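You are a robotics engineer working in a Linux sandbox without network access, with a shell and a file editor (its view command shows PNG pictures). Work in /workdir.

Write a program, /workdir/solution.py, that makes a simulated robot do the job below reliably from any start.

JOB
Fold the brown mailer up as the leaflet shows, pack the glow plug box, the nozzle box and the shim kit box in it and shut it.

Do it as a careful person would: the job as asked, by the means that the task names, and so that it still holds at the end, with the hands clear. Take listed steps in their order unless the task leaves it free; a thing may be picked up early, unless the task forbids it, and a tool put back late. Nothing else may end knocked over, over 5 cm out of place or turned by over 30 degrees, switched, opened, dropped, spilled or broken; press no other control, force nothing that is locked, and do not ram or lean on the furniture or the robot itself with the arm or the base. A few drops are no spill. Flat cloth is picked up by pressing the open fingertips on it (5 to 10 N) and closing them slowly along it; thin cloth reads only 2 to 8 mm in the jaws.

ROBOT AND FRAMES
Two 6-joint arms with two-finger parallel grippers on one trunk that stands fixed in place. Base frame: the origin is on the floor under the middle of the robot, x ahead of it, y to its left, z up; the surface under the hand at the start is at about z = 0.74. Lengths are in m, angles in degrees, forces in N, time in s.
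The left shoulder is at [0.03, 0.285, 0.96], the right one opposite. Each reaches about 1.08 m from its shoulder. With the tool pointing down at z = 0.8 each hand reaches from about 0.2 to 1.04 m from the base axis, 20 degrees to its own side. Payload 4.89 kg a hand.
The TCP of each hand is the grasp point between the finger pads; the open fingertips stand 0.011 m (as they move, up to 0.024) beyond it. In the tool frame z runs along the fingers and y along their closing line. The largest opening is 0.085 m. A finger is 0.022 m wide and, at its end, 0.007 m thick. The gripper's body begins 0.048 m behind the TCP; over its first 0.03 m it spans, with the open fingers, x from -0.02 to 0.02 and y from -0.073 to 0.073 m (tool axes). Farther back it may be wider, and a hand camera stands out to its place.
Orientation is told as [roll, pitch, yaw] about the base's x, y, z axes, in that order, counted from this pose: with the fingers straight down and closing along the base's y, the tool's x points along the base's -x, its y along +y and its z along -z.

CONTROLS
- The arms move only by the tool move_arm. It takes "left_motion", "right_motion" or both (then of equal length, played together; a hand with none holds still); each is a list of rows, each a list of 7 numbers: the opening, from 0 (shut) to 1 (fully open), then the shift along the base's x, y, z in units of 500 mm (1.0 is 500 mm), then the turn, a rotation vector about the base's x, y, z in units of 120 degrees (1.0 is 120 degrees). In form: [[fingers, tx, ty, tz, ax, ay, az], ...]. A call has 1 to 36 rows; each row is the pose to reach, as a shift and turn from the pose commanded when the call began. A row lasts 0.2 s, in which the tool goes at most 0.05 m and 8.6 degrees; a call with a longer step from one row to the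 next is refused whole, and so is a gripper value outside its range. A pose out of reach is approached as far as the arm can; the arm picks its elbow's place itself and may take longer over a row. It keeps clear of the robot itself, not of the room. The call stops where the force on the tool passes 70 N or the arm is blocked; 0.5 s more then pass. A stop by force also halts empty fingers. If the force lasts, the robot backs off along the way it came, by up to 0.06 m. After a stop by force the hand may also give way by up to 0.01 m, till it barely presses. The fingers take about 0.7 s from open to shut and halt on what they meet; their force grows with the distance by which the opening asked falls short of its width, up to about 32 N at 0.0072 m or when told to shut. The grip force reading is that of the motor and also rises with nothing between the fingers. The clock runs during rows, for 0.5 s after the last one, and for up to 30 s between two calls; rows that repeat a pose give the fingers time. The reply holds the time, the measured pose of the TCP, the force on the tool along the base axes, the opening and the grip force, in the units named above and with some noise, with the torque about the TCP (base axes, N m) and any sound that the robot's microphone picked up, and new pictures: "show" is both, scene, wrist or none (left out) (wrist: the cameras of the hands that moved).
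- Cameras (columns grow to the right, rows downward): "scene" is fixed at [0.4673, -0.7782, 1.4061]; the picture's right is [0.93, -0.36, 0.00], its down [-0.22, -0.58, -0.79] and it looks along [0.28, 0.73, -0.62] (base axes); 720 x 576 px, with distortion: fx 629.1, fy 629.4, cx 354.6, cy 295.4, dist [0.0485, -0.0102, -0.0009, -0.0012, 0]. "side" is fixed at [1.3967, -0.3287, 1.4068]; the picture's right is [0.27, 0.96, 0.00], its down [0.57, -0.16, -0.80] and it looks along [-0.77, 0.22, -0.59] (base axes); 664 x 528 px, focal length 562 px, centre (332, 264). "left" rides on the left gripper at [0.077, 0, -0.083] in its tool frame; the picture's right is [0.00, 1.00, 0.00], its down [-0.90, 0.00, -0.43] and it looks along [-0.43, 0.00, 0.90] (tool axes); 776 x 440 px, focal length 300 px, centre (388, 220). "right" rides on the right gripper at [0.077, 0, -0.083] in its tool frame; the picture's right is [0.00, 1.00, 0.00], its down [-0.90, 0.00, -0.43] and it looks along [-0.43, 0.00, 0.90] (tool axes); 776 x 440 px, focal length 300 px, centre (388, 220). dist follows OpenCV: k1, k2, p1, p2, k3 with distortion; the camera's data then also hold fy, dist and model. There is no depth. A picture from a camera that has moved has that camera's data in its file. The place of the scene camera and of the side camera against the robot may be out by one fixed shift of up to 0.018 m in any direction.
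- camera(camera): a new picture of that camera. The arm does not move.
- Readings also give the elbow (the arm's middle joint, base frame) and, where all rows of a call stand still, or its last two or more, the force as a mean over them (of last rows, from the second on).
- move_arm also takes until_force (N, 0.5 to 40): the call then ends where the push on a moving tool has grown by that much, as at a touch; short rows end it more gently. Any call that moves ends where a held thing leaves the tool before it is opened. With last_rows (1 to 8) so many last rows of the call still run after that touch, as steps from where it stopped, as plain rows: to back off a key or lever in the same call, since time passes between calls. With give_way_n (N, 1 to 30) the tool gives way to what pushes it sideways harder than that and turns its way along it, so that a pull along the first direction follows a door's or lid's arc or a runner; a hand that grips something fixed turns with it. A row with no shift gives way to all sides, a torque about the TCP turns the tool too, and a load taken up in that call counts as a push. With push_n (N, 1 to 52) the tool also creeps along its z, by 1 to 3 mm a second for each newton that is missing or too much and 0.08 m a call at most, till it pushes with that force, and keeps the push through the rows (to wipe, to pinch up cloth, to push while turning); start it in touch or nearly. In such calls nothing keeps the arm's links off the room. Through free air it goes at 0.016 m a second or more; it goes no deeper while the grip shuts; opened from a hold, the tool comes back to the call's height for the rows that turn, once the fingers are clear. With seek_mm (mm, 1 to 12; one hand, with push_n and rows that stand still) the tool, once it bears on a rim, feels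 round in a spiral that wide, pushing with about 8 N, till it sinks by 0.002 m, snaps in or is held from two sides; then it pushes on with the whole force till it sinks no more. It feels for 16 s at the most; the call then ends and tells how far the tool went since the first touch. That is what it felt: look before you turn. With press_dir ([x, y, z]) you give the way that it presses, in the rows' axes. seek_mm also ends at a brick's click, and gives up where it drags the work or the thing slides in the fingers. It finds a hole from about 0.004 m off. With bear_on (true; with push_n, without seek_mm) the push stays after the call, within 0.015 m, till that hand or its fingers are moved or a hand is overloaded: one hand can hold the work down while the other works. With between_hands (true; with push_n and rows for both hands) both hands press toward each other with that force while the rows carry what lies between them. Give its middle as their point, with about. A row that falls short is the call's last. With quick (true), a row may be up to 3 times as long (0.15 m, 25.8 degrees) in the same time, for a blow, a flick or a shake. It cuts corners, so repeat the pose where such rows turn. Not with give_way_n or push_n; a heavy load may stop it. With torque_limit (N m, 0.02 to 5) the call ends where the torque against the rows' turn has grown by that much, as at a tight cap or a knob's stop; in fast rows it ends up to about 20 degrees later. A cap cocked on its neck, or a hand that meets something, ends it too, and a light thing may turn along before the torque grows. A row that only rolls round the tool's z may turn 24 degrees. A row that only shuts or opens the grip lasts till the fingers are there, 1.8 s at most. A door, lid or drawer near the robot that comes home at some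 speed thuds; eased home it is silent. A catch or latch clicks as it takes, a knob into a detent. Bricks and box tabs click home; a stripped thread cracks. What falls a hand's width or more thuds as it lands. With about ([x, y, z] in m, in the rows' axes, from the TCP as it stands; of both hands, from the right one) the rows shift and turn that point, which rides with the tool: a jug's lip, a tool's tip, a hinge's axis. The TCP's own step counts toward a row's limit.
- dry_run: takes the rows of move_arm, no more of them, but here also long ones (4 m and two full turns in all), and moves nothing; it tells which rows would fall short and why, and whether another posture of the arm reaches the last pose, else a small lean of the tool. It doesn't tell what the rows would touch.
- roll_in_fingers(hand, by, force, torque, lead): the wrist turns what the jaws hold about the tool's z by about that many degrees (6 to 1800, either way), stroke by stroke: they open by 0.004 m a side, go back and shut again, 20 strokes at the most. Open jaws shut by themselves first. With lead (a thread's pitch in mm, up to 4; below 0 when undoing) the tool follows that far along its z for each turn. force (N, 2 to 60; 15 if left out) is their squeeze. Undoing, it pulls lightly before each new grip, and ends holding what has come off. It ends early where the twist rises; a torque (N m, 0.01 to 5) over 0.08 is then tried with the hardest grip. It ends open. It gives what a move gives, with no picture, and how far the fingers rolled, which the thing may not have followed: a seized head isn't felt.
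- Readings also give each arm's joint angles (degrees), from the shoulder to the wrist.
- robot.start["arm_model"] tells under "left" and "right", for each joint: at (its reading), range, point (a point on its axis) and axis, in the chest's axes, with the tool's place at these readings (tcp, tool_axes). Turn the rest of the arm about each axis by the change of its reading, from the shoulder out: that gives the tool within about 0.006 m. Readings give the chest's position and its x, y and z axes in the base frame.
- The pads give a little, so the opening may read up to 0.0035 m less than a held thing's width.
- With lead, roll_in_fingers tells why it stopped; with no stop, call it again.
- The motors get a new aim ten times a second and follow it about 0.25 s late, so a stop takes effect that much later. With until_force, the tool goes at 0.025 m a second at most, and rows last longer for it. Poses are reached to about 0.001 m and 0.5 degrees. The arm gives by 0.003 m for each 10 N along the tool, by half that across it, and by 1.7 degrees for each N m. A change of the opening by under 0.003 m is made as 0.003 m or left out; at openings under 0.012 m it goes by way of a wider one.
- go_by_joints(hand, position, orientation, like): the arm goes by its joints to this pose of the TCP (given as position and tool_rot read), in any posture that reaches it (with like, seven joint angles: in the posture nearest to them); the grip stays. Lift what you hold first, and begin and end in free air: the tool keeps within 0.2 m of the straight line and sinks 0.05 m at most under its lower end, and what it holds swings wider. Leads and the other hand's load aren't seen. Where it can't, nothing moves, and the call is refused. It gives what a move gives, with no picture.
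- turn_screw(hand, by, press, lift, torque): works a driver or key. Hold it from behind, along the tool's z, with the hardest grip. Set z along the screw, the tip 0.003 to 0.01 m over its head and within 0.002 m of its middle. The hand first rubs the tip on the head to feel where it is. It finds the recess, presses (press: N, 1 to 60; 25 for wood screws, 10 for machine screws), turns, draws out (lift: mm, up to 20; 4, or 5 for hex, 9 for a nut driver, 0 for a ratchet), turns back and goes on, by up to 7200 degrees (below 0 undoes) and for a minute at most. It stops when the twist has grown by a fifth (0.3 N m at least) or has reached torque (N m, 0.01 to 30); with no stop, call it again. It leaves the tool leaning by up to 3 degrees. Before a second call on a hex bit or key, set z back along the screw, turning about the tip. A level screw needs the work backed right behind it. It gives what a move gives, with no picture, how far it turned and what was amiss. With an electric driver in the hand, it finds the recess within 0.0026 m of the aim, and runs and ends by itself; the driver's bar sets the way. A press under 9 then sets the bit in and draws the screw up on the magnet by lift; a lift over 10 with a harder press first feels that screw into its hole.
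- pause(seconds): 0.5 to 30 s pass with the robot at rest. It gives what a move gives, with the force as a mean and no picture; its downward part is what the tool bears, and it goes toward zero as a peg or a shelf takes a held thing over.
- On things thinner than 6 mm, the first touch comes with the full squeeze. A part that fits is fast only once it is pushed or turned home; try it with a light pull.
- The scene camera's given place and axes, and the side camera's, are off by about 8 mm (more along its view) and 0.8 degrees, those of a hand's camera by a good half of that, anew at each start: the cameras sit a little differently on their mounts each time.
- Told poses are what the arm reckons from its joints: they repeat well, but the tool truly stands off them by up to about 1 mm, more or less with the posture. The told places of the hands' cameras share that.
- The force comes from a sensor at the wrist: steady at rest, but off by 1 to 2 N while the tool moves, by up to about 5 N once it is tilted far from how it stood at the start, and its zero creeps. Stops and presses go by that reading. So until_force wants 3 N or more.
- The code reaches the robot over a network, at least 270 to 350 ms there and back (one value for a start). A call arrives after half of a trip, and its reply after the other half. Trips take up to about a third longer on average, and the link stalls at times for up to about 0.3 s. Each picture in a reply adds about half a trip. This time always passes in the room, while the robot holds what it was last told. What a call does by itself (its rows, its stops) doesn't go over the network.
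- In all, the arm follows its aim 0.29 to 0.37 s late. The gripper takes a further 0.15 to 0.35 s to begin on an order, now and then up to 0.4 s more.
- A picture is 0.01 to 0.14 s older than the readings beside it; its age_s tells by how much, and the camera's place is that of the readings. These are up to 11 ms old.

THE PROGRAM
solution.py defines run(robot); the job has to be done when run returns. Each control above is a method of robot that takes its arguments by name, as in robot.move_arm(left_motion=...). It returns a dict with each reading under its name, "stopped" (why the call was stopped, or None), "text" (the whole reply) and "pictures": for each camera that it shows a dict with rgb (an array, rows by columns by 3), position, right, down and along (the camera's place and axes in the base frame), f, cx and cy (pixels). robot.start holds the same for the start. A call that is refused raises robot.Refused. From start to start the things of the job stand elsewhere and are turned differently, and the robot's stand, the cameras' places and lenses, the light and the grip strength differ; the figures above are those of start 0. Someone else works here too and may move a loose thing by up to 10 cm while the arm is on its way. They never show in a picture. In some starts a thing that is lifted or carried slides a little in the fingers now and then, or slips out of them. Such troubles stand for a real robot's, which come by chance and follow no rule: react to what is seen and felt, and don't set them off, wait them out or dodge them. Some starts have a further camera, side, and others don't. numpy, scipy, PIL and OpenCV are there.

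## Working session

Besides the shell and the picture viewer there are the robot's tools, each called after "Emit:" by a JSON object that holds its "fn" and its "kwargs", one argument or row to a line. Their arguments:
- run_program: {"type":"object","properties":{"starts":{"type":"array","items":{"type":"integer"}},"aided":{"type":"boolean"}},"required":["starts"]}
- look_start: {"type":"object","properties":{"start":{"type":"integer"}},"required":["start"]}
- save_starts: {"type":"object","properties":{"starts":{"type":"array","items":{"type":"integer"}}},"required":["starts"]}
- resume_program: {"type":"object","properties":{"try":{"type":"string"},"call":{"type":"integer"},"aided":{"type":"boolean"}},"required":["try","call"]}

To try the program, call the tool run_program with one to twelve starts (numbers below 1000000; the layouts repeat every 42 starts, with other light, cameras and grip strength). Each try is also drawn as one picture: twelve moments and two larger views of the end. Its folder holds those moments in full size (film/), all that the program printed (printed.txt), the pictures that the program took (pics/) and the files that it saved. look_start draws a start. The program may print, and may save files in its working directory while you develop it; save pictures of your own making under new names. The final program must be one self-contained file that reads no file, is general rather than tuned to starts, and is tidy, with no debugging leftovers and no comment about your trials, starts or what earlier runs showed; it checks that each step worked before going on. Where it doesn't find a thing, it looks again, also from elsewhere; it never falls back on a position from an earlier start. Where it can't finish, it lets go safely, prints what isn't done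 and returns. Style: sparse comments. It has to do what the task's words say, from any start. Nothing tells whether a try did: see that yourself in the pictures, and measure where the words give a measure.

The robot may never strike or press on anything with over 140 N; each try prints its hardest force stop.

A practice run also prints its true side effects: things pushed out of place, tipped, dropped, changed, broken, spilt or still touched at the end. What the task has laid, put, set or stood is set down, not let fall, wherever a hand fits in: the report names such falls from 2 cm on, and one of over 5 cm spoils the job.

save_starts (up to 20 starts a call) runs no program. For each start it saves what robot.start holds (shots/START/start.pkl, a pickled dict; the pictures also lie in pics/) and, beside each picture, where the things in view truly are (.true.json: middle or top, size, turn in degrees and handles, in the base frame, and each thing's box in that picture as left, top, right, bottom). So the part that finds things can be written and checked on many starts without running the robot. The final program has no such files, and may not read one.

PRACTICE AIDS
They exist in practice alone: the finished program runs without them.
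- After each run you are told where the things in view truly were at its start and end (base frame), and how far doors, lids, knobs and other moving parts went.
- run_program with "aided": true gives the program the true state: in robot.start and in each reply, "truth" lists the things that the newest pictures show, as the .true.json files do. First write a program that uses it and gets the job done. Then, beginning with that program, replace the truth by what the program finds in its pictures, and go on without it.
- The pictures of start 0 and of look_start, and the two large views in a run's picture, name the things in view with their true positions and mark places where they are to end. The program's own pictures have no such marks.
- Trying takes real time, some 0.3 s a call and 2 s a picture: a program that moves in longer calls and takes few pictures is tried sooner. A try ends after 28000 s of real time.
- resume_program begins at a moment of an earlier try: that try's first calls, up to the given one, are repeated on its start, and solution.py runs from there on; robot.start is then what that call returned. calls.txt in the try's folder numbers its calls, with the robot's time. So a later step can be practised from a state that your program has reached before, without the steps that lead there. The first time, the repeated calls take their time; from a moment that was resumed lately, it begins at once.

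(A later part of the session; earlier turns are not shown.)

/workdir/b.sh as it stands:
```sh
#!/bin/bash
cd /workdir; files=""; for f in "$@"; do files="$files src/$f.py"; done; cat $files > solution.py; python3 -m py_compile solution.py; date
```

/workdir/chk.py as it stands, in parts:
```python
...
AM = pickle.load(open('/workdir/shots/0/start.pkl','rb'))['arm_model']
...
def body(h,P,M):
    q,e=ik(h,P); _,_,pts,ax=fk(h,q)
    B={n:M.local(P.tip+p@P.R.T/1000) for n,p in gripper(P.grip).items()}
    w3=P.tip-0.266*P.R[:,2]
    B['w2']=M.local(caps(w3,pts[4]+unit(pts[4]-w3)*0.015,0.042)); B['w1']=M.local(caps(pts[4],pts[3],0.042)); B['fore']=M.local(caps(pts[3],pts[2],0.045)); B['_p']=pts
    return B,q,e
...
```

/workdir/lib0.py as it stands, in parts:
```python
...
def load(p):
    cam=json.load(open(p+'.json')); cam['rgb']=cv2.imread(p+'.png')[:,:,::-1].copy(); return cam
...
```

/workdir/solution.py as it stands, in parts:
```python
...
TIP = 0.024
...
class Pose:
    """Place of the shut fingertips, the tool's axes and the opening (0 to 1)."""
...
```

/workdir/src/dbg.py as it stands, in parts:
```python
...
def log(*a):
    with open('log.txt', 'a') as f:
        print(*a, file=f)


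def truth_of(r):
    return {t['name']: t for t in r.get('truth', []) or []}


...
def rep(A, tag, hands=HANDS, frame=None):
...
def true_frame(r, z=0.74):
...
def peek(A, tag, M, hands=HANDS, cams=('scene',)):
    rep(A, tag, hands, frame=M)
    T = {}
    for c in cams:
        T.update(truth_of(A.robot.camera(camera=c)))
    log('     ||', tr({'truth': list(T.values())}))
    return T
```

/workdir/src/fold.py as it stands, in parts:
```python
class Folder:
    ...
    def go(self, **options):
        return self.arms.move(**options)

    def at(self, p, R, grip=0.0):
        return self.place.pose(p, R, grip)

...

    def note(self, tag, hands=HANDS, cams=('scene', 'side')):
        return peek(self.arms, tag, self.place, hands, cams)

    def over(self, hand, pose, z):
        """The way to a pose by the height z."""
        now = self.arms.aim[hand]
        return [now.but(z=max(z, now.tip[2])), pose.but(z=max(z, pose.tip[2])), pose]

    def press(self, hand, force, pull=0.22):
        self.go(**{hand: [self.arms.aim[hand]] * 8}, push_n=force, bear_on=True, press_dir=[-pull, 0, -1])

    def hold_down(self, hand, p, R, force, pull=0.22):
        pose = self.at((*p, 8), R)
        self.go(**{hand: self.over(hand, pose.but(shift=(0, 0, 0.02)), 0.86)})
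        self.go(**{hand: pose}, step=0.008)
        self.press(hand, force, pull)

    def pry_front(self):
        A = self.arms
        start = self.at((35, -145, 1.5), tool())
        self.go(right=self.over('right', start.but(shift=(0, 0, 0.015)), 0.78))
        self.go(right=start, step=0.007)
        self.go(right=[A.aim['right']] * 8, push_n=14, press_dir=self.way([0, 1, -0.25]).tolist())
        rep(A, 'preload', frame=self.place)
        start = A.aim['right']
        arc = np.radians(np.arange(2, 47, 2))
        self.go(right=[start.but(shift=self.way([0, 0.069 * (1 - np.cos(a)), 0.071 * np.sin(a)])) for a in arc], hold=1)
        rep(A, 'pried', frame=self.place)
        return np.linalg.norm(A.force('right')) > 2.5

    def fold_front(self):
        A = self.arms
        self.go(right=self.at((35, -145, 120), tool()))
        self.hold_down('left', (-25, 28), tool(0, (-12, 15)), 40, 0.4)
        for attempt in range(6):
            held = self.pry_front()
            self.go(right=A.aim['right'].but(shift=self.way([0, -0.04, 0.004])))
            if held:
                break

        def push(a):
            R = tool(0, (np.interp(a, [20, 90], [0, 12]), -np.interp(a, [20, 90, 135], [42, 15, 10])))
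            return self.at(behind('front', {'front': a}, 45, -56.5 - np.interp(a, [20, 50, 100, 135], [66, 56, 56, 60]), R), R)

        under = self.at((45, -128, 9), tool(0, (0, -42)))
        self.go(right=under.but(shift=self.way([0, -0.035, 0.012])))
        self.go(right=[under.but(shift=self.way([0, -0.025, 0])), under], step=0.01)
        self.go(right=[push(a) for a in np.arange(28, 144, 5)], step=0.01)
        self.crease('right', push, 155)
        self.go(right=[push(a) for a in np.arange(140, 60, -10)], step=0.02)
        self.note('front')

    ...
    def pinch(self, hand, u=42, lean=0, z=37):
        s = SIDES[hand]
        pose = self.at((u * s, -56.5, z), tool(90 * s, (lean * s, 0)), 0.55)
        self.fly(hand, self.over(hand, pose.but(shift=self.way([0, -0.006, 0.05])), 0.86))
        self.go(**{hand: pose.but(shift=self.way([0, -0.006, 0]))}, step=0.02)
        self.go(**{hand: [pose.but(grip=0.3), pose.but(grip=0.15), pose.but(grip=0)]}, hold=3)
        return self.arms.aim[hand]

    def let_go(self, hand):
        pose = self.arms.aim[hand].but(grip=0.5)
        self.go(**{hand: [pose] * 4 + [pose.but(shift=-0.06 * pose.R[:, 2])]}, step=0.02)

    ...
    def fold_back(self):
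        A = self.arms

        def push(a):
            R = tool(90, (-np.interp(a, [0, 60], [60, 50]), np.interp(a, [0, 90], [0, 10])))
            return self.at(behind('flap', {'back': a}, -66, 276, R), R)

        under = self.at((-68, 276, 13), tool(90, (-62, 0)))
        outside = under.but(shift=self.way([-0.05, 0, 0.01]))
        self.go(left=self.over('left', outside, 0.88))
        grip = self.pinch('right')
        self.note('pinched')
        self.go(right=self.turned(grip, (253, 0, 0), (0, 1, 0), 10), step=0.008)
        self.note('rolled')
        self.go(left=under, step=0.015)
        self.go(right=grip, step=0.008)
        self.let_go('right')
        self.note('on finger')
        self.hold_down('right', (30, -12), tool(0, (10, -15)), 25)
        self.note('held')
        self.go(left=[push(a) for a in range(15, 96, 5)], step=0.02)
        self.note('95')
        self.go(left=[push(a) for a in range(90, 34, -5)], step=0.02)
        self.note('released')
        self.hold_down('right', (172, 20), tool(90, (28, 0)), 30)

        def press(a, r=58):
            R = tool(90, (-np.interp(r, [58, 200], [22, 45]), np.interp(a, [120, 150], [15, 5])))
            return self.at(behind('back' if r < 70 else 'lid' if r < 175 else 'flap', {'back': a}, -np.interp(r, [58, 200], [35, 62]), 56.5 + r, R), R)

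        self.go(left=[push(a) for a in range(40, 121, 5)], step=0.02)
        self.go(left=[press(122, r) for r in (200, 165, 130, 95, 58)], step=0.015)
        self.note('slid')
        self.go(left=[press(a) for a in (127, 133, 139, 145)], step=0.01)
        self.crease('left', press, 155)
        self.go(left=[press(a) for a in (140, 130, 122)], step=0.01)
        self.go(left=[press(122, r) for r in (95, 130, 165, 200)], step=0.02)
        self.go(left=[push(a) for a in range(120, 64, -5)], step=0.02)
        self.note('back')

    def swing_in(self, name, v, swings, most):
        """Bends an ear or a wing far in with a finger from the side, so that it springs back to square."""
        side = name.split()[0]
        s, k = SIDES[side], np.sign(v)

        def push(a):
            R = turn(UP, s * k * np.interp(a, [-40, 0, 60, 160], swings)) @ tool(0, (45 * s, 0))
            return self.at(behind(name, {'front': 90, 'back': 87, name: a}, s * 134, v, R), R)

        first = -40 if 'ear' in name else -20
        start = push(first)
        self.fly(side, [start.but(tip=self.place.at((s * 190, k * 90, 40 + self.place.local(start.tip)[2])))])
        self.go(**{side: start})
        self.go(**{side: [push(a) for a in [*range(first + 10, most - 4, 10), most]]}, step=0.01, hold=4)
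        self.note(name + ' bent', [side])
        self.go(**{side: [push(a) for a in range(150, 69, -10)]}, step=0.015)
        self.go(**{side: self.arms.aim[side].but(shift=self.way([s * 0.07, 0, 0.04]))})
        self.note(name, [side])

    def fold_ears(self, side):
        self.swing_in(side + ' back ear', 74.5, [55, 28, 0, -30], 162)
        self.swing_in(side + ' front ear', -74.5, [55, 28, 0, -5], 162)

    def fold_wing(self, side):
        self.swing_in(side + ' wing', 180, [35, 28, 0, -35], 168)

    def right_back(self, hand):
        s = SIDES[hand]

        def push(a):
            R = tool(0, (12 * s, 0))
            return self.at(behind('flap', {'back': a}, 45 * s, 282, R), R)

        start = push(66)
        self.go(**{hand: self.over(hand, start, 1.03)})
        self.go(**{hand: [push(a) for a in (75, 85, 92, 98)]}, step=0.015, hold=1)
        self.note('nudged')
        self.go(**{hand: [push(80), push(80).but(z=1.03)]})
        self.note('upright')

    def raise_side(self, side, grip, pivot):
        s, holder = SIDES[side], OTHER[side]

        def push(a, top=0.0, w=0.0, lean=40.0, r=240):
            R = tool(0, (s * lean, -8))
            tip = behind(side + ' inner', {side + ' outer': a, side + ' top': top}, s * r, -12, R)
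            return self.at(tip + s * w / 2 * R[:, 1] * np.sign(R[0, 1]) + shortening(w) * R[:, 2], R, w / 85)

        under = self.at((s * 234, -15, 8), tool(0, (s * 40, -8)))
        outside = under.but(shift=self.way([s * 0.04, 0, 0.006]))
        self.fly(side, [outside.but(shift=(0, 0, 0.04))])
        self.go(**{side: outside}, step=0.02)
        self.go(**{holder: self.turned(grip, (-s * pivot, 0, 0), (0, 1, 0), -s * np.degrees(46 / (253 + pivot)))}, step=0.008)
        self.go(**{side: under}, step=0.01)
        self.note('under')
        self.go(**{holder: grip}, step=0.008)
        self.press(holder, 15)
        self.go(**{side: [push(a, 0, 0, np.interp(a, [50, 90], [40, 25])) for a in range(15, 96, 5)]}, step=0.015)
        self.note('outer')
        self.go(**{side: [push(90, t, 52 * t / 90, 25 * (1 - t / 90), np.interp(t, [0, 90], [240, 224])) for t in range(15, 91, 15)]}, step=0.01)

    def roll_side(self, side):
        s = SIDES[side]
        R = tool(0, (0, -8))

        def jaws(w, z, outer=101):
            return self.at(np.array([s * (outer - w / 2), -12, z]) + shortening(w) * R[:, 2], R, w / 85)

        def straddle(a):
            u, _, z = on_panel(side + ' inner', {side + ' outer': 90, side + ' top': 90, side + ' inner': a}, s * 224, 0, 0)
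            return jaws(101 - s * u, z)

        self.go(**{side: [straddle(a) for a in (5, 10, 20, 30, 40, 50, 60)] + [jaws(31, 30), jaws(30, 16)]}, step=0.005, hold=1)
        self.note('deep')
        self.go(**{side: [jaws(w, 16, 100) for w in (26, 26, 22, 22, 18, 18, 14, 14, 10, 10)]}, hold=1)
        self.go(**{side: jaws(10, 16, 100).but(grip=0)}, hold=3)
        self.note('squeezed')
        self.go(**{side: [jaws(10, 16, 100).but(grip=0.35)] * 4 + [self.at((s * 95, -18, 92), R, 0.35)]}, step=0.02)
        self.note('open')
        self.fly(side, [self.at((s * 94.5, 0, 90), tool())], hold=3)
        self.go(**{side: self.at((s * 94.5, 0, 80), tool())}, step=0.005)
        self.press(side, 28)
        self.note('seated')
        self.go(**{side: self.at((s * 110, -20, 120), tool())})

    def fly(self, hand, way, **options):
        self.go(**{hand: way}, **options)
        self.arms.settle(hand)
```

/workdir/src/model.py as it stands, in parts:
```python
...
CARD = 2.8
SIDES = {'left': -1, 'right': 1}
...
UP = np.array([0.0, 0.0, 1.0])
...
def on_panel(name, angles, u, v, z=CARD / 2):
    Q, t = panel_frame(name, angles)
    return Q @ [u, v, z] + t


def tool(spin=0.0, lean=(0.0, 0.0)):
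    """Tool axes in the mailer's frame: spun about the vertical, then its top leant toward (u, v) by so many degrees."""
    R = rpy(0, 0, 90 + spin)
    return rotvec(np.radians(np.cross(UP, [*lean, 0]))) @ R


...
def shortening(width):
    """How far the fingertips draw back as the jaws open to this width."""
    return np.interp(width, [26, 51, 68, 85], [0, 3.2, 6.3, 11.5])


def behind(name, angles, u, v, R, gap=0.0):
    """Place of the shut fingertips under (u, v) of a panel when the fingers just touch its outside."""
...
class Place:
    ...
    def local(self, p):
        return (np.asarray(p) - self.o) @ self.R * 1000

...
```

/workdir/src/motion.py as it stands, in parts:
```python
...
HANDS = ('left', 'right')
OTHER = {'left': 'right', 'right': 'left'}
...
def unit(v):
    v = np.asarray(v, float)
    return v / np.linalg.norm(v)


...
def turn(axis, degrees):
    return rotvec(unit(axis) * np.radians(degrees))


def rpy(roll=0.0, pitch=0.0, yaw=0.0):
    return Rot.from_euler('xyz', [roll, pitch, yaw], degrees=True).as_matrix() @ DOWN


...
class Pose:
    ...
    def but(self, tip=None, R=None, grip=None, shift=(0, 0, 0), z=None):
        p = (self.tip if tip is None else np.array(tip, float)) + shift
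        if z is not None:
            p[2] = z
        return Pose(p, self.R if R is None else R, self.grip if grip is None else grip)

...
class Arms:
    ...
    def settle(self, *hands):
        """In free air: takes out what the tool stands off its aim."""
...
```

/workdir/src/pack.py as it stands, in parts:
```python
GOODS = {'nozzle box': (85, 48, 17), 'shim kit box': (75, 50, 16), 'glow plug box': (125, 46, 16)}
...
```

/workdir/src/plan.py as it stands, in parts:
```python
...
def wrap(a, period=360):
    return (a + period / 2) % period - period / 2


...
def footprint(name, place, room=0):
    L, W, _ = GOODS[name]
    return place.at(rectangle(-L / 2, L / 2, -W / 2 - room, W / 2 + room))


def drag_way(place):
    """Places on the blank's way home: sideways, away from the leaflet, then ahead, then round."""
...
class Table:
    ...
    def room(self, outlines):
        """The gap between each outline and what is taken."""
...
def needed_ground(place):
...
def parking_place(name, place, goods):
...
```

```bash
cd /workdir && python3 - <<'E'
s=open('src/fold.py').read()
s=s.replace("def swing_in(self, name, v, swings, most):","def swing_in(self, name, v, lean, swings, most):")
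s=s.replace("@ tool(0, (45 * s, 0))\n            return self.at(behind(name, {'front': 90","@ tool(0, (lean * s, 0))\n            return self.at(behind(name, {'front': 90")
s=s.replace("first = -40 if 'ear' in name else -20","first = -42 if 'front' in name else -30")
s=s.replace("74.5, [55, 28, 0, -30], 162)","74.5, 54, [42, 25, 0, -30], 168)").replace("-74.5, [55, 28, 0, -5], 162)","-74.5, 45, [55, 28, 0, -5], 163)")
s=s.replace("180, [35, 28, 0, -35], 168)","180, 45, [30, 22, 0, -35], 168)")
s=s.replace("""        self.fly(side, [start.but(tip=self.place.at((s * 190, k * 90, 40 + self.place.local(start.tip)[2])))])""","""        clear = start.but(shift=self.way([s * 0.06, 0, 0.03]))
        self.fly(side, [self.at((s * 215, 0, 110), tool(0, (35 * s, 0))), clear])""")
s=s.replace("""        self.go(**{hand: self.over(hand, pose.but(shift=(0, 0, 0.02)), 0.86)})
        self.go(**{hand: pose}, step=0.008)""","""        self.fly(hand, self.over(hand, pose.but(shift=(0, 0, 0.02)), 0.86))
        self.go(**{hand: pose}, step=0.008)""")
s=s.replace("""        start = self.at((35, -145, 1.5), tool())
        self.go(right=self.over('right', start.but(shift=(0, 0, 0.015)), 0.78))
        self.go(right=start, step=0.007)
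        self.go(right=[A.aim['right']] * 8, push_n=14, press_dir=self.way([0, 1, -0.25]).tolist())""","""        start = self.at((35, -144, -1), tool())
        self.fly('right', self.over('right', start.but(shift=(0, 0, 0.015)), 0.78))
        self.go(right=start, step=0.005)
        self.go(right=[A.aim['right']] * 8, push_n=14, press_dir=self.way([0, 1, -0.1]).tolist())""")
s=s.replace("""        self.go(right=under.but(shift=self.way([0, -0.035, 0.012])))""","""        self.fly('right', under.but(shift=self.way([0, -0.035, 0.016])))""")
s=s.replace("""        self.go(left=self.over('left', outside, 0.88))
""","""        self.fly('left', self.over('left', outside.but(shift=(0, 0, 0.02)), 0.88))
        self.go(left=outside, step=0.01)
""")
s=s.replace("""        self.note('pinched')
        self.go(right=self.turned""","""        self.go(right=self.turned""").replace("        self.note('rolled')\n        self.go(left=under","        self.go(left=under").replace("        self.note('held')\n","").replace("        self.note('released')\n","").replace("        self.note('slid')\n","")
s=s.replace("""        self.note('upright')""","""        self.note('upright')""").replace("        self.note('nudged')\n","").replace("        self.note('under')\n","").replace("        self.note('squeezed')\n","").replace("        self.note('deep')\n","")
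s=s.replace("cams=('scene', 'side')):\n        return peek(self.arms, tag, self.place, hands, cams)","cams=('scene', 'side')):\n        return peek(self.arms, tag, self.place, hands, [c for c in cams if c in self.arms.robot.start['pictures'] or c != 'side' or SIDE_CAMERA])")
s+='''
    def stand_by(self, hand):
        self.go(**{hand: self.over(hand, self.at((230 * SIDES[hand], -70, 150), tool()), 0.87)})

    def drag_home(self):
        way = drag_way(self.place)
        while len(way) > 1:
            count = sum(abs(wrap(p.yaw - way[0].yaw)) <= 92 for p in way)
            stroke, way = way[:count], way[count - 1:]
            Q = turn(UP, -90 - wrap(stroke[-1].yaw - stroke[0].yaw) / 2 - stroke[0].yaw)

            def fingers(p, hand, z):
                return p.pose(Q @ [105 * SIDES[hand], 0, z], Q @ tool(0, (8 * SIDES[hand], 0)))

            self.go(**{h: self.over(h, fingers(stroke[0], h, 25), 0.83) for h in HANDS})
            self.arms.settle(*HANDS)
            self.go(**{h: [fingers(stroke[0], h, z) for z in (8, -2)] for h in HANDS}, step=0.006, hold=1)
            rep(self.arms, 'pressed', frame=self.place)
            self.go(**{h: [fingers(p, h, -2) for p in stroke] for h in HANDS}, hold=1)
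            self.place = stroke[-1]
            rep(self.arms, 'dragged', frame=self.place)
            self.go(**{h: [fingers(stroke[-1], h, z) for z in (8, 90)] for h in HANDS})
            self.note('stroke')

    def grasp(self, name, hand, where, R):
        W = GOODS[name][1]
        pose = where.pose((0, 0, 2), R, (W + 24) / 85)
        self.fly(hand, self.over(hand, pose.but(z=0.80), 0.85))
        self.go(**{hand: pose}, step=0.02)
        self.go(**{hand: [pose.but(grip=(W + 4) / 85)] * 3 + [pose.but(grip=(W - 4) / 85)] * 4})
        self.note(name + ' grip %.0f' % self.arms.last[hand + '_finger_force'], [hand], ())
        self.go(**{hand: self.arms.aim[hand].but(z=0.775)}, step=0.015)

    def set_down(self, hand, pose, z):
        pose = pose.but(grip=self.arms.aim[hand].grip)
        self.go(**{hand: pose.but(shift=(0, 0, 0.01))}, step=0.02)
        self.go(**{hand: pose}, step=0.004, hold=1)
        self.note('down', [hand], ())
        loose = pose.but(grip=pose.grip + 13 / 85)
        self.go(**{hand: [loose] * 4 + [loose.but(z=z)]}, step=0.02)

    def hold_for(self, where, R, like):
        """The tool's axes R in a box's frame, or those turned by half a turn, whichever come nearer to like."""
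        return max((R, turn(UP, 180) @ R), key=lambda R: np.trace(where.R @ R @ like.T))

    def park(self, name, where, spot):
        hand = 'left' if where.o[1] > 0 else 'right'
        R = self.hold_for(where, tool(-90), rpy())
        self.grasp(name, hand, where, R)
        goal = spot.pose((0, 0, 2), self.hold_for(spot, R, (rpy() + where.R @ R) / 2), self.arms.aim[hand].grip)
        self.go(**{hand: goal.but(z=0.775)}, step=0.03)
        self.set_down(hand, goal, 0.83)

    def pack(self, name, where, level):
        hand = 'left' if where.o[1] > 0 else 'right'
        long_box = GOODS[name][0] > 100
        inside = tool(90 * SIDES[hand]) if long_box else tool(0, (0, -8))
        R = self.hold_for(where, inside if long_box else turn(UP, -90) @ inside, rpy() + self.place.R @ inside)
        self.grasp(name, hand, where, R)
        grip = self.arms.aim[hand].grip
        goal = self.at((0, -10 if long_box else 4, level + 2), inside, grip)
        s = SIDES[hand]
        way = [self.at(p, inside, grip) for p in ((s * 245, -30, 45), (s * 190, -30, 100), (s * 40, -30, 100))]
        self.go(**{hand: way + [goal.but(z=0.84)]}, step=0.03)
        self.set_down(hand, goal, 0.85)
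        self.go(**{hand: [self.at(p, inside, grip + 0.15) for p in ((s * 30, -40, 115), (s * 230, -40, 115))]})
        T = self.note('packed', [hand])
        log({k: (t['centre'], t['yaw'], t.get('tilt')) for k, t in T.items() if k in GOODS})

    def crease_flap(self):
        def hold(f, grip=0.0, out=0):
            lid = -np.interp(f, [0, 100], [0, 22])
            R = tool(-90, (0, -(f + lid - 2)))
            return self.at(on_panel('flap', {'back': 88, 'lid': lid, 'flap': f}, 20, 277 + out), R, grip)

        self.fly('left', self.over('left', hold(0, 0.6, 45), 1.02))
        self.go(left=[hold(0, 0.6), hold(0, 0.3), hold(0, 0.15), hold(0)], step=0.02, hold=3)
        self.note('flap pinched')
        self.go(left=[hold(f) for f in range(5, 106, 5)], hold=2)
        self.note('flap bent')
        self.go(left=[hold(f) for f in range(100, 59, -10)] + [hold(60, 0.6)] * 4 + [hold(60, 0.6, 50)], step=0.02)
        self.note('flap')

    def shut(self):
        def jaws(lid, flap, spread=0.0):
            angles = {'back': 88, 'lid': lid, 'flap': flap}
            rear, front = on_panel('lid', angles, 30, 200, 0), on_panel('flap', angles, 30, 279, 0)
            line = unit(rear - front)
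            w = min(np.linalg.norm(rear - front) + spread, 85)
            R = tool(-90, (0, -np.degrees(np.arctan2(line[2], line[1]))))
            return self.at(rear - w / 2 * line + shortening(w) * R[:, 2], R, w / 85)

        def push(lid, lean):
            R = tool(-90, (0, -lean))
            rear = on_panel('lid', {'back': 88, 'lid': lid}, 30, 200, 0)
            return self.at(rear - 42 * np.sign(R[1, 1]) * R[:, 1] + shortening(84) * R[:, 2], R, 84 / 85)

        start = jaws(-5, 112, 40)
        self.go(left=self.over('left', start.but(shift=self.way([0, 0.008, 0.085])), 1.0))
        self.go(left=start.but(shift=self.way([0, 0.008, 0])), step=0.01)
        self.note('astride')
        self.go(left=[jaws(0, 112, 15), jaws(5, 114, 0)], step=0.005, hold=3)
        self.note('narrow')
        self.go(left=[jaws(a, 115) for a in range(10, 46, 5)], step=0.008)
        self.note('45')
        self.go(left=[jaws(a, 115) for a in (50, 55, 60, 64)], step=0.005)
        self.note('64')
        self.go(left=[push(a, np.interp(a, [64, 88], [25, 0])) for a in (64, 64, 64, 68, 72, 76, 80, 84, 88)], step=0.006, hold=1)
        self.note('88')
        self.go(left=self.arms.aim['left'].but(shift=(0, 0, 0.05)), step=0.01)
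        self.note('free')
        pose = self.at((0, -38, 100), tool(-90))
        self.fly('left', [pose.but(z=0.88)], hold=3)
        self.go(left=pose.but(z=0.74 + 0.079), step=0.008)
        self.press('left', 20)
        self.note('home')
        self.go(left=pose.but(z=0.9), step=0.01)
        self.note('shut')
'''
s=s.replace("[c for c in cams if c in self.arms.robot.start['pictures'] or c != 'side' or SIDE_CAMERA]","cams")
open('src/fold.py','w').write(s)
s=open('src/dbg.py').read()
s=s.replace("        T.update(truth_of(A.robot.camera(camera=c)))","        try:\n            T.update(truth_of(A.robot.camera(camera=c)))\n        except Exception:\n            pass")
open('src/dbg.py','w').write(s)
E
cat > src/e14.py <<'E'


def true_goods(T):
    return {k: Place(*T[k]['centre'][:2], T[k]['yaw']) for k in GOODS if k in T}


def locate(F):
    T = F.note('locate')
    F.place = true_frame({'truth': list(T.values())})
    log('   place', F.place.o * 1000, F.place.yaw)
    return T


def stage_a(F, goods):
    for name in goods:
        if needed_ground(F.place).room([footprint(name, goods[name])])[0] < 0.012:
            spot, _ = parking_place(name, F.place, goods)
            F.park(name, goods[name], spot)
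            goods[name] = spot
    F.drag_home()
    locate(F)
    F.fold_front()
    F.fold_back()


def stage_b(F):
    A = F.arms
    F.go(left=F.at((-230, 150, 200), tool(0, (-30, 0))))
    F.stand_by('left')
    F.stand_by('right')
    locate(F)
    grip = F.pinch('right', 64, 8)
    F.press('right', 15)
    F.fold_ears('left')
    F.let_go('right')
    F.stand_by('right')
    grip = F.pinch('left', 64, 8)
    F.press('left', 15)
    F.fold_ears('right')
    F.right_back('right')
    F.go(right=F.at((270, 20, 260), tool(0, (30, -8))))
    F.raise_side('right', grip, 253)
    F.roll_side('right')
    F.let_go('left')
    F.stand_by('left')
    grip = F.pinch('right', 64, 8)
    F.raise_side('left', grip, 100)
    F.roll_side('left')
    F.let_go('right')
    F.stand_by('right')
    F.stand_by('left')


def stage_c(F, goods):
    goods.update(true_goods(locate(F)))
    level = CARD
    for name in GOODS:
        F.pack(name, goods[name], level)
        level += GOODS[name][2]


def stage_d(F):
    locate(F)
    for side in HANDS:
        F.pinch(OTHER[side], 42, 0, 55)
        F.press(OTHER[side], 15)
        F.fold_wing(side)
        F.stand_by(side)
        F.let_go(OTHER[side])
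        F.stand_by(OTHER[side])
    locate(F)


def stage_e(F):
    pose = F.at((97, -35, 80), tool(0, (30, -10)))
    F.fly('right', [pose.but(shift=(0, -0.02, 0.03))])
    F.go(right=pose, step=0.008)
    F.press('right', 22)
    F.crease_flap()
    F.shut()
    F.stand_by('right')
    F.note('end')
E
cat > src/r1.py <<'E'


def run(robot):
    F = Folder(Arms(robot), true_frame(robot.start))
    goods = true_goods(truth_of(robot.start))
    stage_a(F, goods)
    stage_b(F)
    stage_c(F, goods)
    stage_d(F)
    stage_e(F)
E
./b.sh motion model plan dbg fold res e14 r1
```

```text
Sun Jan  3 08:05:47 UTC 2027
```

```bash
cd /workdir && cat > fake.py <<'E'
"""kinematic stand-in for the robot: catches code errors, records aims"""
import pickle, json, sys, numpy as np
from scipy.spatial.transform import Rotation as Rot
D=np.diag([-1.,1,-1])
class Refused(Exception): pass
class Fake:
    Refused=Refused
    def __init__(s,n):
        s.start=pickle.load(open(f'/workdir/shots/{n}/start.pkl','rb')); s.T=json.load(open('/workdir/all_truth.json'))[str(n%42)]
        s.start['truth']=list(s.T.values()); s.r={k:v for k,v in s.start.items() if k!='pictures'}; s.r['stopped']=None; s.trace=[]; s.n=0
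    def camera(s,camera): s.r['t']+=.45; return {'truth':list(s.T.values()),'pictures':{}}
    def move_arm(s,left_motion=None,right_motion=None,**o):
        r=dict(s.r); s.n+=1
        for h,m in (('left',left_motion),('right',right_motion)):
            if m is None: continue
            assert 1<=len(m)<=36
            m=np.array(m); p0=np.array(r[h+'_position']); R0=Rot.from_euler('xyz',r[h+'_tool_rot'],degrees=True)
            st=np.diff(np.vstack([np.zeros(3),m[:,1:4]*.5]),axis=0); assert np.linalg.norm(st,axis=1).max()<=.0501,st
            Rs=Rot.from_rotvec(np.vstack([np.zeros(3),m[:,4:]*120]),degrees=True); assert np.degrees((Rs[1:]*Rs[:-1].inv()).magnitude()).max()<=8.6
            for k in range(len(m)): s.trace.append((s.n,k,h,p0+m[k,1:4]*.5,(Rs[k+1]*R0).as_matrix()@D,m[k,0]))
            r[h+'_position']=list(p0+m[-1,1:4]*.5); r[h+'_tool_rot']=list((Rs[-1]*R0).as_euler('xyz',degrees=True)); r[h+'_width']=m[-1,0]*.085
            n=len(m)
        r['t']=s.r['t']+n*.2+.9; r['text']=''; r['pictures']={}; s.r=r; return r
E
cat > t4.py <<'E'
from chk import *
import fake, sys
g={}; exec(open('solution.py').read(),g)
rb=fake.Fake(int(sys.argv[1]) if len(sys.argv)>1 else 2)
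g['true_frame']=lambda r,first=[1],tf=g['true_frame']: tf(r) if first and first.pop() else g['HOME']
marks=[]
op=g['peek']
g['peek']=lambda A,tag,*a,**k:(marks.append((rb.n,tag)),op(A,tag,*a,**k))[1]
g['Folder'].pry_front=(lambda f:lambda s:(f(s),True)[1])(g['Folder'].pry_front)
g['run'](rb)
print('time',rb.r['t'],'calls',rb.n)
pickle.dump((rb.trace,marks),open('trace.pkl','wb'))
M=g['HOME']
# arm-arm clearance, joint limits, door side along the whole trace (last row of each call and every 6th)
cur={}; last=None
from itertools import groupby
for n,rows in groupby(rb.trace,key=lambda t:t[0]):
    rows=list(rows); K=max(r[1] for r in rows)
    for k in sorted({*range(5,K,6),K}):
        for r in rows:
            if r[1]==k:
                P=Pose(r[3]+TIP*r[4][:,2],r[4],r[5]); cur[r[2]]=(P,)+body(r[2],P,M)
        msg=''
        for h in {r[2] for r in rows}:
            P,B,q,e=cur[h]
            if e>1: msg+=f' {h} IK{e:.0f}'
            msg+=''.join(f' {h} LIM{j}:{a:.0f}' for j,a in zip(J,q) if not AM[h]['range'][j][0]+6<a<AM[h]['range'][j][1]-6)
            if h=='right' and B['_p'][3][1]<-0.46: msg+=' w1(%.2f,%.2f,%.2f)'%tuple(B['_p'][3])
            for nme,X in B.items():
                if nme not in('_p','pad','backing') and X[:,2].min()<8: msg+=f' {h} {nme}/table {X[:,2].min():.0f}'
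        if len(cur)==2:
            L=np.vstack([X for nme,X in cur['left'][1].items() if nme!='_p'])[::2]; Rr=np.vstack([X for nme,X in cur['right'][1].items() if nme!='_p'])[::2]
            d=cKDTree(L).query(Rr,distance_upper_bound=30)[0].min()
            if d<22: msg+=f' arms {d:.0f}'
        if msg: print(n,k,'before',next((t for m,t in marks if m>=n),''),msg)
E
time python3 t4.py 2; rm -f log.txt
```

```text
time 562.4999999999985 calls 197
137 11 before shim kit box grip 0  w1(0.49,-0.46,1.09)
137 12 before shim kit box grip 0  w1(0.49,-0.46,1.06)
138 2 before shim kit box grip 0  w1(0.49,-0.46,1.00)
139 5 before shim kit box grip 0  w1(0.49,-0.46,1.00)
139 6 before shim kit box grip 0  w1(0.49,-0.46,1.00)
140 2 before down  w1(0.49,-0.46,1.04)
184 22 before flap bent  arms 9
190 5 before 64  arms 15
190 7 before 64  arms 11
191 5 before 88  arms 5
191 11 before 88  arms 1
191 12 before 88  arms 1
real	0m11.704s
user	0m10.951s
sys	0m0.128s
```

```bash
cd /workdir && python3 - <<'E'
s=open('src/fold.py').read()
s=s.replace("'flap': f}, 20, 277 + out)","'flap': f}, 0, 277 + out)").replace("angles, 30, 200, 0), on_panel('flap', angles, 30, 279, 0)","angles, 5, 200, 0), on_panel('flap', angles, 5, 279, 0)").replace("'lid': lid}, 30, 200, 0)","'lid': lid}, 5, 200, 0)")
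s=s.replace("""        self.note('64')
""","""        self.note('64')
        self.go(right=self.at((130, -60, 110), self.place.R.T @ self.arms.aim['right'].R))
""")
open('src/fold.py','w').write(s)
s=open('src/e14.py').read()
s=s.replace("F.at((97, -35, 80), tool(0, (30, -10)))","F.at((93, -47, 83), tool(0, (30, 0)))")
open('src/e14.py','w').write(s)
E
./b.sh motion model plan dbg fold res e14 r1; python3 t4.py 2; python3 t4.py 9; rm -f log.txt
```

```text
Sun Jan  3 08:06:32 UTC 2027
time 563.5999999999985 calls 198
137 11 before shim kit box grip 0  w1(0.49,-0.46,1.09)
137 12 before shim kit box grip 0  w1(0.49,-0.46,1.06)
138 2 before shim kit box grip 0  w1(0.49,-0.46,1.00)
139 5 before shim kit box grip 0  w1(0.49,-0.46,1.00)
139 6 before shim kit box grip 0  w1(0.49,-0.46,1.00)
140 2 before down  w1(0.49,-0.46,1.04)
time 564.5999999999987 calls 198
13 5 before creased  arms 0
128 9 before nozzle box grip 0  w1(0.42,-0.48,1.05)
129 2 before nozzle box grip 0  w1(0.42,-0.48,0.99)
130 5 before nozzle box grip 0  w1(0.42,-0.48,0.99)
130 6 before nozzle box grip 0  w1(0.42,-0.48,0.99)
131 2 before down  w1(0.42,-0.48,1.03)
```

```bash
cd /workdir && python3 - <<'E'
s=open('src/e14.py').read()
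s=s.replace("    F.drag_home()\n","    F.drag_home()\n    F.stand_by('left')\n    F.stand_by('right')\n")
open('src/e14.py','w').write(s)
E
./b.sh motion model plan dbg fold res e14 r1; python3 t4.py 25 | grep -v w1; rm -f log.txt
```

```text
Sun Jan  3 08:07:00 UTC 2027
time 585.8999999999985 calls 204
```

Emit:
{"fn": "run_program", "kwargs": {
  "starts": [2,25,7],
  "aided": true
}}

```text
start 2: the program ran to its end; ended at 635 s after 310 calls; force stops 1, the hardest at 92 N; side effects: pk mailer lid is still touched; pk mailer flap is still touched; picture: runs/027_start2/film.png
truly, at the start (base frame, m): brown mailer middle [0.675, -0.012, 0.741], turned -89.0 degrees; glow plug box middle [0.867, 0.306, 0.748], turned -140.0 degrees; brown mailer inside top [0.679, -0.012, 0.743], turned -89.0 degrees; nozzle box middle [0.775, -0.348, 0.748], turned -82.0 degrees; shim kit box middle [0.614, -0.314, 0.748], turned 80.0 degrees; brown mailer left front ear middle [0.581, 0.106, 0.741], turned to -0.0 degrees (shut 90.0, open 0.0); brown mailer left inner wall middle [0.67, 0.202, 0.741], turned to 0.0 degrees (shut 90.0, open 0.0); brown mailer left wall top middle [0.671, 0.163, 0.741], turned to 0.0 degrees (shut 90.0, open 0.0); brown mailer left outer wall middle [0.672, 0.123, 0.741], turned to -0.0 degrees (shut 90.0, open 0.0); brown mailer right inner wall middle [0.68, -0.226, 0.741], turned to 0.0 degrees (shut 90.0, open 0.0); brown mailer right wall top middle [0.679, -0.187, 0.741], turned to 0.0 degrees (shut 90.0, open 0.0); brown mailer front wall middle [0.582, -0.014, 0.741], turned to -0.0 degrees (shut 90.0, open 0.0); brown mailer right outer wall middle [0.678, -0.147, 0.741], turned to -0.0 degrees (shut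 90.0, open 0.0); brown mailer left back ear middle [0.764, 0.11, 0.741], turned to 0.0 degrees (shut 90.0, open 0.0); brown mailer right front ear middle [0.586, -0.134, 0.741], turned to -0.0 degrees (shut 90.0, open 0.0); brown mailer right back ear middle [0.769, -0.13, 0.741], turned to 0.0 degrees (shut 90.0, open 0.0)
truly, at the end (base frame, m): brown mailer middle [0.587, 0.119, 0.772], turned -90.0 degrees; glow plug box middle [0.569, 0.121, 0.811], turned 91.0 degrees; brown mailer inside top [0.59, 0.119, 0.775], turned -90.0 degrees; nozzle box middle [0.59, 0.119, 0.785], turned 1.0 degrees; shim kit box middle [0.585, 0.121, 0.8], turned 2.0 degrees; brown mailer lid middle [0.611, 0.117, 0.919], turned to -17.4 degrees (shut 90.0, open 0.0); brown mailer tuck flap middle [0.581, 0.117, 0.955], turned to 120.7 degrees (shut 90.0, open 0.0); brown mailer right lid wing middle [0.584, 0.032, 0.916], turned to 94.3 degrees (shut 90.0, open 0.0); brown mailer back wall middle [0.626, 0.118, 0.83], turned to 85.5 degrees (shut 90.0, open 0.0); brown mailer left lid wing middle [0.612, 0.231, 0.92], turned to -1.7 degrees (shut 90.0, open 0.0); brown mailer right wall top middle [0.556, 0.023, 0.837], turned to 92.9 degrees (shut 90.0, open 0.0); brown mailer right back ear middle [0.602, 0.023, 0.818], turned to 89.5 degrees (shut 90.0, open 0.0); brown mailer left back ear middle [0.603, 0.215, 0.821], turned to 86.3 degrees (shut 90.0, open 0.0); brown mailer right inner wall middle [0.571, 0.027, 0.804], turned to 86.5 degrees (shut 90.0, open 0.0); brown mailer right outer wall middle [0.571, 0.02, 0.804], turned to 89.6 degrees (shut 90.0, open 0.0); brown mailer front wall middle [0.52, 0.119, 0.782], turned to 89.9 degrees (shut 90.0, open 0.0)
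truly, parts that move: brown mailer left front ear turns from 90 (shut) to 0 (open) degrees: -0 at the start, -59.6 to 160.6 on the way, 88.8 at the end; brown mailer left inner wall turns from 90 (shut) to 0 (open) degrees: 0 at the start, 0 to 64.4 on the way, 36.9 at the end; brown mailer left wall top turns from 90 (shut) to 0 (open) degrees: 0 at the start, 0 to 99.1 on the way, 57.8 at the end; brown mailer left outer wall turns from 90 (shut) to 0 (open) degrees: -0 at the start, -0 to 90.2 on the way, 48.7 at the end; brown mailer right inner wall turns from 90 (shut) to 0 (open) degrees: 0 at the start, 0 to 109.8 on the way, 86.5 at the end; brown mailer right wall top turns from 90 (shut) to 0 (open) degrees: 0 at the start, -0.7 to 94.1 on the way, 92.9 at the end; brown mailer front wall turns from 90 (shut) to 0 (open) degrees: -0 at the start, -0 to 155.6 on the way, 89.9 at the end; brown mailer right outer wall turns from 90 (shut) to 0 (open) degrees: -0 at the start, -0 to 90.3 on the way, 89.6 at the end

start 25: the program ran to its end; ended at 698 s after 344 calls; force stops 0; side effects: none; picture: runs/027_start25/film.png
truly, at the start (base frame, m): brown mailer middle [0.776, 0.025, 0.741], turned 96.0 degrees; glow plug box middle [0.798, 0.387, 0.748], turned 23.0 degrees; brown mailer inside top [0.772, 0.025, 0.743], turned 96.0 degrees; nozzle box middle [0.57, -0.304, 0.748], turned -82.0 degrees; shim kit box middle [0.806, -0.296, 0.748], turned 178.0 degrees; brown mailer right lid wing middle [0.582, 0.121, 0.741], turned to 0.0 degrees (shut 90.0, open 0.0); brown mailer left lid wing middle [0.604, -0.106, 0.741], turned to 0.0 degrees (shut 90.0, open 0.0); brown mailer right back ear middle [0.673, 0.136,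 0.741], turned to 0.0 degrees (shut 90.0, open 0.0); brown mailer left back ear middle [0.696, -0.103, 0.741], turned to 0.0 degrees (shut 90.0, open 0.0); brown mailer tuck flap middle [0.505, -0.001, 0.741], turned to -0.0 degrees (shut 90.0, open 0.0); brown mailer lid middle [0.592, 0.008, 0.741], turned to -0.0 degrees (shut 90.0, open 0.0); brown mailer right inner wall middle [0.755, 0.239, 0.741], turned to 0.0 degrees (shut 90.0, open 0.0); brown mailer right wall top middle [0.759, 0.2, 0.741], turned to 0.0 degrees (shut 90.0, open 0.0); brown mailer left inner wall middle [0.797, -0.188, 0.741], turned to 0.0 degrees (shut 90.0, open 0.0); brown mailer right outer wall middle [0.763, 0.16, 0.741], turned to -0.0 degrees (shut 90.0, open 0.0); brown mailer left wall top middle [0.793, -0.149, 0.741], turned to 0.0 degrees (shut 90.0, open 0.0)
truly, at the end (base frame, m): brown mailer middle [0.652, 0.173, 0.741], turned -144.0 degrees; glow plug box middle [0.659, 0.163, 0.784], turned -134.0 degrees; brown mailer inside top [0.654, 0.17, 0.743], turned -144.0 degrees; nozzle box middle [0.655, 0.168, 0.751], turned -55.0 degrees; shim kit box middle [0.667, 0.154, 0.768], turned 132.0 degrees; brown mailer right inner wall middle [0.479, 0.047, 0.742], turned to 0.4 degrees (shut 90.0, open 0.0); brown mailer front wall middle [0.597, 0.248, 0.742], turned to 0.0 degrees (shut 90.0, open 0.0); brown mailer right wall top middle [0.511, 0.07, 0.742], turned to -0.4 degrees (shut 90.0, open 0.0); brown mailer right front ear middle [0.501, 0.176, 0.742], turned to 0.2 degrees (shut 90.0, open 0.0); brown mailer right outer wall middle [0.543, 0.093, 0.742], turned to 0.0 degrees (shut 90.0, open 0.0); brown mailer left front ear middle [0.695, 0.318, 0.742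], turned to 0.1 degrees (shut 90.0, open 0.0); brown mailer back wall middle [0.707, 0.098, 0.742], turned to 0.0 degrees (shut 90.0, open 0.0); brown mailer left outer wall middle [0.761, 0.253, 0.742], turned to 0.0 degrees (shut 90.0, open 0.0); brown mailer right back ear middle [0.609, 0.028, 0.742], turned to 0.2 degrees (shut 90.0, open 0.0); brown mailer left back ear middle [0.803, 0.17, 0.742], turned to 0.1 degrees (shut 90.0, open 0.0); brown mailer left wall top middle [0.793, 0.276, 0.742], turned to -0.0 degrees (shut 90.0, open 0.0)
truly, parts that move: brown mailer right lid wing turns from 90 (shut) to 0 (open) degrees: 0 at the start, 0 to 0.2 on the way, 0.2 at the end; brown mailer left lid wing turns from 90 (shut) to 0 (open) degrees: 0 at the start, 0 to 0.1 on the way, 0.1 at the end; brown mailer right back ear turns from 90 (shut) to 0 (open) degrees: 0 at the start, 0 to 0.2 on the way, 0.2 at the end; brown mailer left back ear turns from 90 (shut) to 0 (open) degrees: 0 at the start, 0 to 0.1 on the way, 0.1 at the end; brown mailer tuck flap turns from 90 (shut) to 0 (open) degrees: -0 at the start, -0 to -0 on the way, 0 at the end; brown mailer lid turns from 90 (shut) to 0 (open) degrees: -0 at the start, -0 to -0 on the way, -0 at the end; brown mailer right inner wall turns from 90 (shut) to 0 (open) degrees: 0 at the start, 0 to 0.6 on the way, 0.4 at the end; brown mailer right wall top turns from 90 (shut) to 0 (open) degrees: 0 at the start, -0.5 to 0.3 on the way, -0.4 at the end

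start 7: the program ran to its end; ended at 653 s after 315 calls; force stops 1, the hardest at 70 N; side effects: none; picture: runs/027_start7/film.png
truly, at the start (base frame, m): brown mailer middle [0.562, 0.006, 0.741], turned -123.0 degrees; glow plug box middle [0.766, 0.34, 0.748], turned -21.0 degrees; brown mailer inside top [0.565, 0.004, 0.743], turned -123.0 degrees; nozzle box middle [0.627, -0.298, 0.748], turned 106.0 degrees; shim kit box middle [0.765, -0.316, 0.748], turned 3.0 degrees; brown mailer left front ear middle [0.551, 0.157, 0.741], turned to -0.0 degrees (shut 90.0, open 0.0); brown mailer left outer wall middle [0.636, 0.119, 0.741], turned to -0.0 degrees (shut 90.0, open 0.0); brown mailer front wall middle [0.484, 0.057, 0.741], turned to -0.0 degrees (shut 90.0, open 0.0); brown mailer left wall top middle [0.658, 0.153, 0.741], turned to 0.0 degrees (shut 90.0, open 0.0); brown mailer left inner wall middle [0.679, 0.186, 0.741], turned to 0.0 degrees (shut 90.0, open 0.0); brown mailer right lid wing middle [0.654, -0.19, 0.741], turned to 0.0 degrees (shut 90.0, open 0.0); brown mailer left back ear middle [0.704, 0.057, 0.741], turned to 0.0 degrees (shut 90.0, open 0.0); brown mailer right back ear middle [0.573, -0.144, 0.741], turned to 0.0 degrees (shut 90.0, open 0.0); brown mailer back wall middle [0.64, -0.044, 0.741], turned to -0.0 degrees (shut 90.0, open 0.0); brown mailer right front ear middle [0.42, -0.044, 0.741], turned to -0.0 degrees (shut 90.0, open 0.0); brown mailer tuck flap middle [0.79, -0.142, 0.741], turned to -0.0 degrees (shut 90.0, open 0.0)
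truly, at the end (base frame, m): brown mailer middle [0.558, 0.09, 0.741], turned -123.0 degrees; glow plug box middle [0.552, 0.092, 0.784], turned -123.0 degrees; brown mailer inside top [0.561, 0.087, 0.743], turned -123.0 degrees; nozzle box middle [0.562, 0.088, 0.751], turned 147.0 degrees; shim kit box middle [0.563, 0.087, 0.768], turned -32.0 degrees; brown mailer front wall middle [0.51, 0.121, 0.778], turned to 88.6 degrees (shut 90.0, open 0.0); brown mailer right wall top middle [0.506, 0.01, 0.814], turned to 94.4 degrees (shut 90.0, open 0.0); brown mailer left wall top middle [0.61, 0.169, 0.814], turned to 94.2 degrees (shut 90.0, open 0.0); brown mailer right front ear middle [0.479, 0.028, 0.777], turned to 89.5 degrees (shut 90.0, open 0.0); brown mailer right inner wall middle [0.508, 0.013, 0.778], turned to 85.0 degrees (shut 90.0, open 0.0); brown mailer left front ear middle [0.583, 0.187, 0.777], turned to 89.5 degrees (shut 90.0, open 0.0); brown mailer left inner wall middle [0.608, 0.166, 0.778], turned to 85.2 degrees (shut 90.0, open 0.0); brown mailer right outer wall middle [0.504, 0.007, 0.778], turned to 89.6 degrees (shut 90.0, open 0.0); brown mailer left outer wall middle [0.612, 0.172, 0.778], turned to 89.6 degrees (shut 90.0, open 0.0); brown mailer back wall middle [0.636, 0.039, 0.741], turned to -0.0 degrees (shut 90.0, open 0.0); brown mailer right back ear middle [0.569, -0.061, 0.742], turned to 1.3 degrees (shut 90.0, open 0.0)
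truly, parts that move: brown mailer left front ear turns from 90 (shut) to 0 (open) degrees: -0 at the start, -58.9 to 161.6 on the way, 89.5 at the end; brown mailer left outer wall turns from 90 (shut) to 0 (open) degrees: -0 at the start, -0 to 90 on the way, 89.6 at the end; brown mailer front wall turns from 90 (shut) to 0 (open) degrees: -0 at the start, -0 to 155.4 on the way, 88.6 at the end; brown mailer left wall top turns from 90 (shut) to 0 (open) degrees: 0 at the start, 0 to 99.2 on the way, 94.2 at the end; brown mailer left inner wall turns from 90 (shut) to 0 (open) degrees: 0 at the start, 0 to 99.5 on the way, 85.2 at the end; brown mailer right lid wing turns from 90 (shut) to 0 (open) degrees: 0 at the start, 0 to 1.4 on the way, 1.3 at the end; brown mailer left back ear turns from 90 (shut) to 0 (open) degrees: 0 at the start, 0 to 1.1 on the way, 1.1 at the end; brown mailer right back ear turns from 90 (shut) to 0 (open) degrees: 0 at the start, 0 to 5.3 on the way, 1.3 at the end
```

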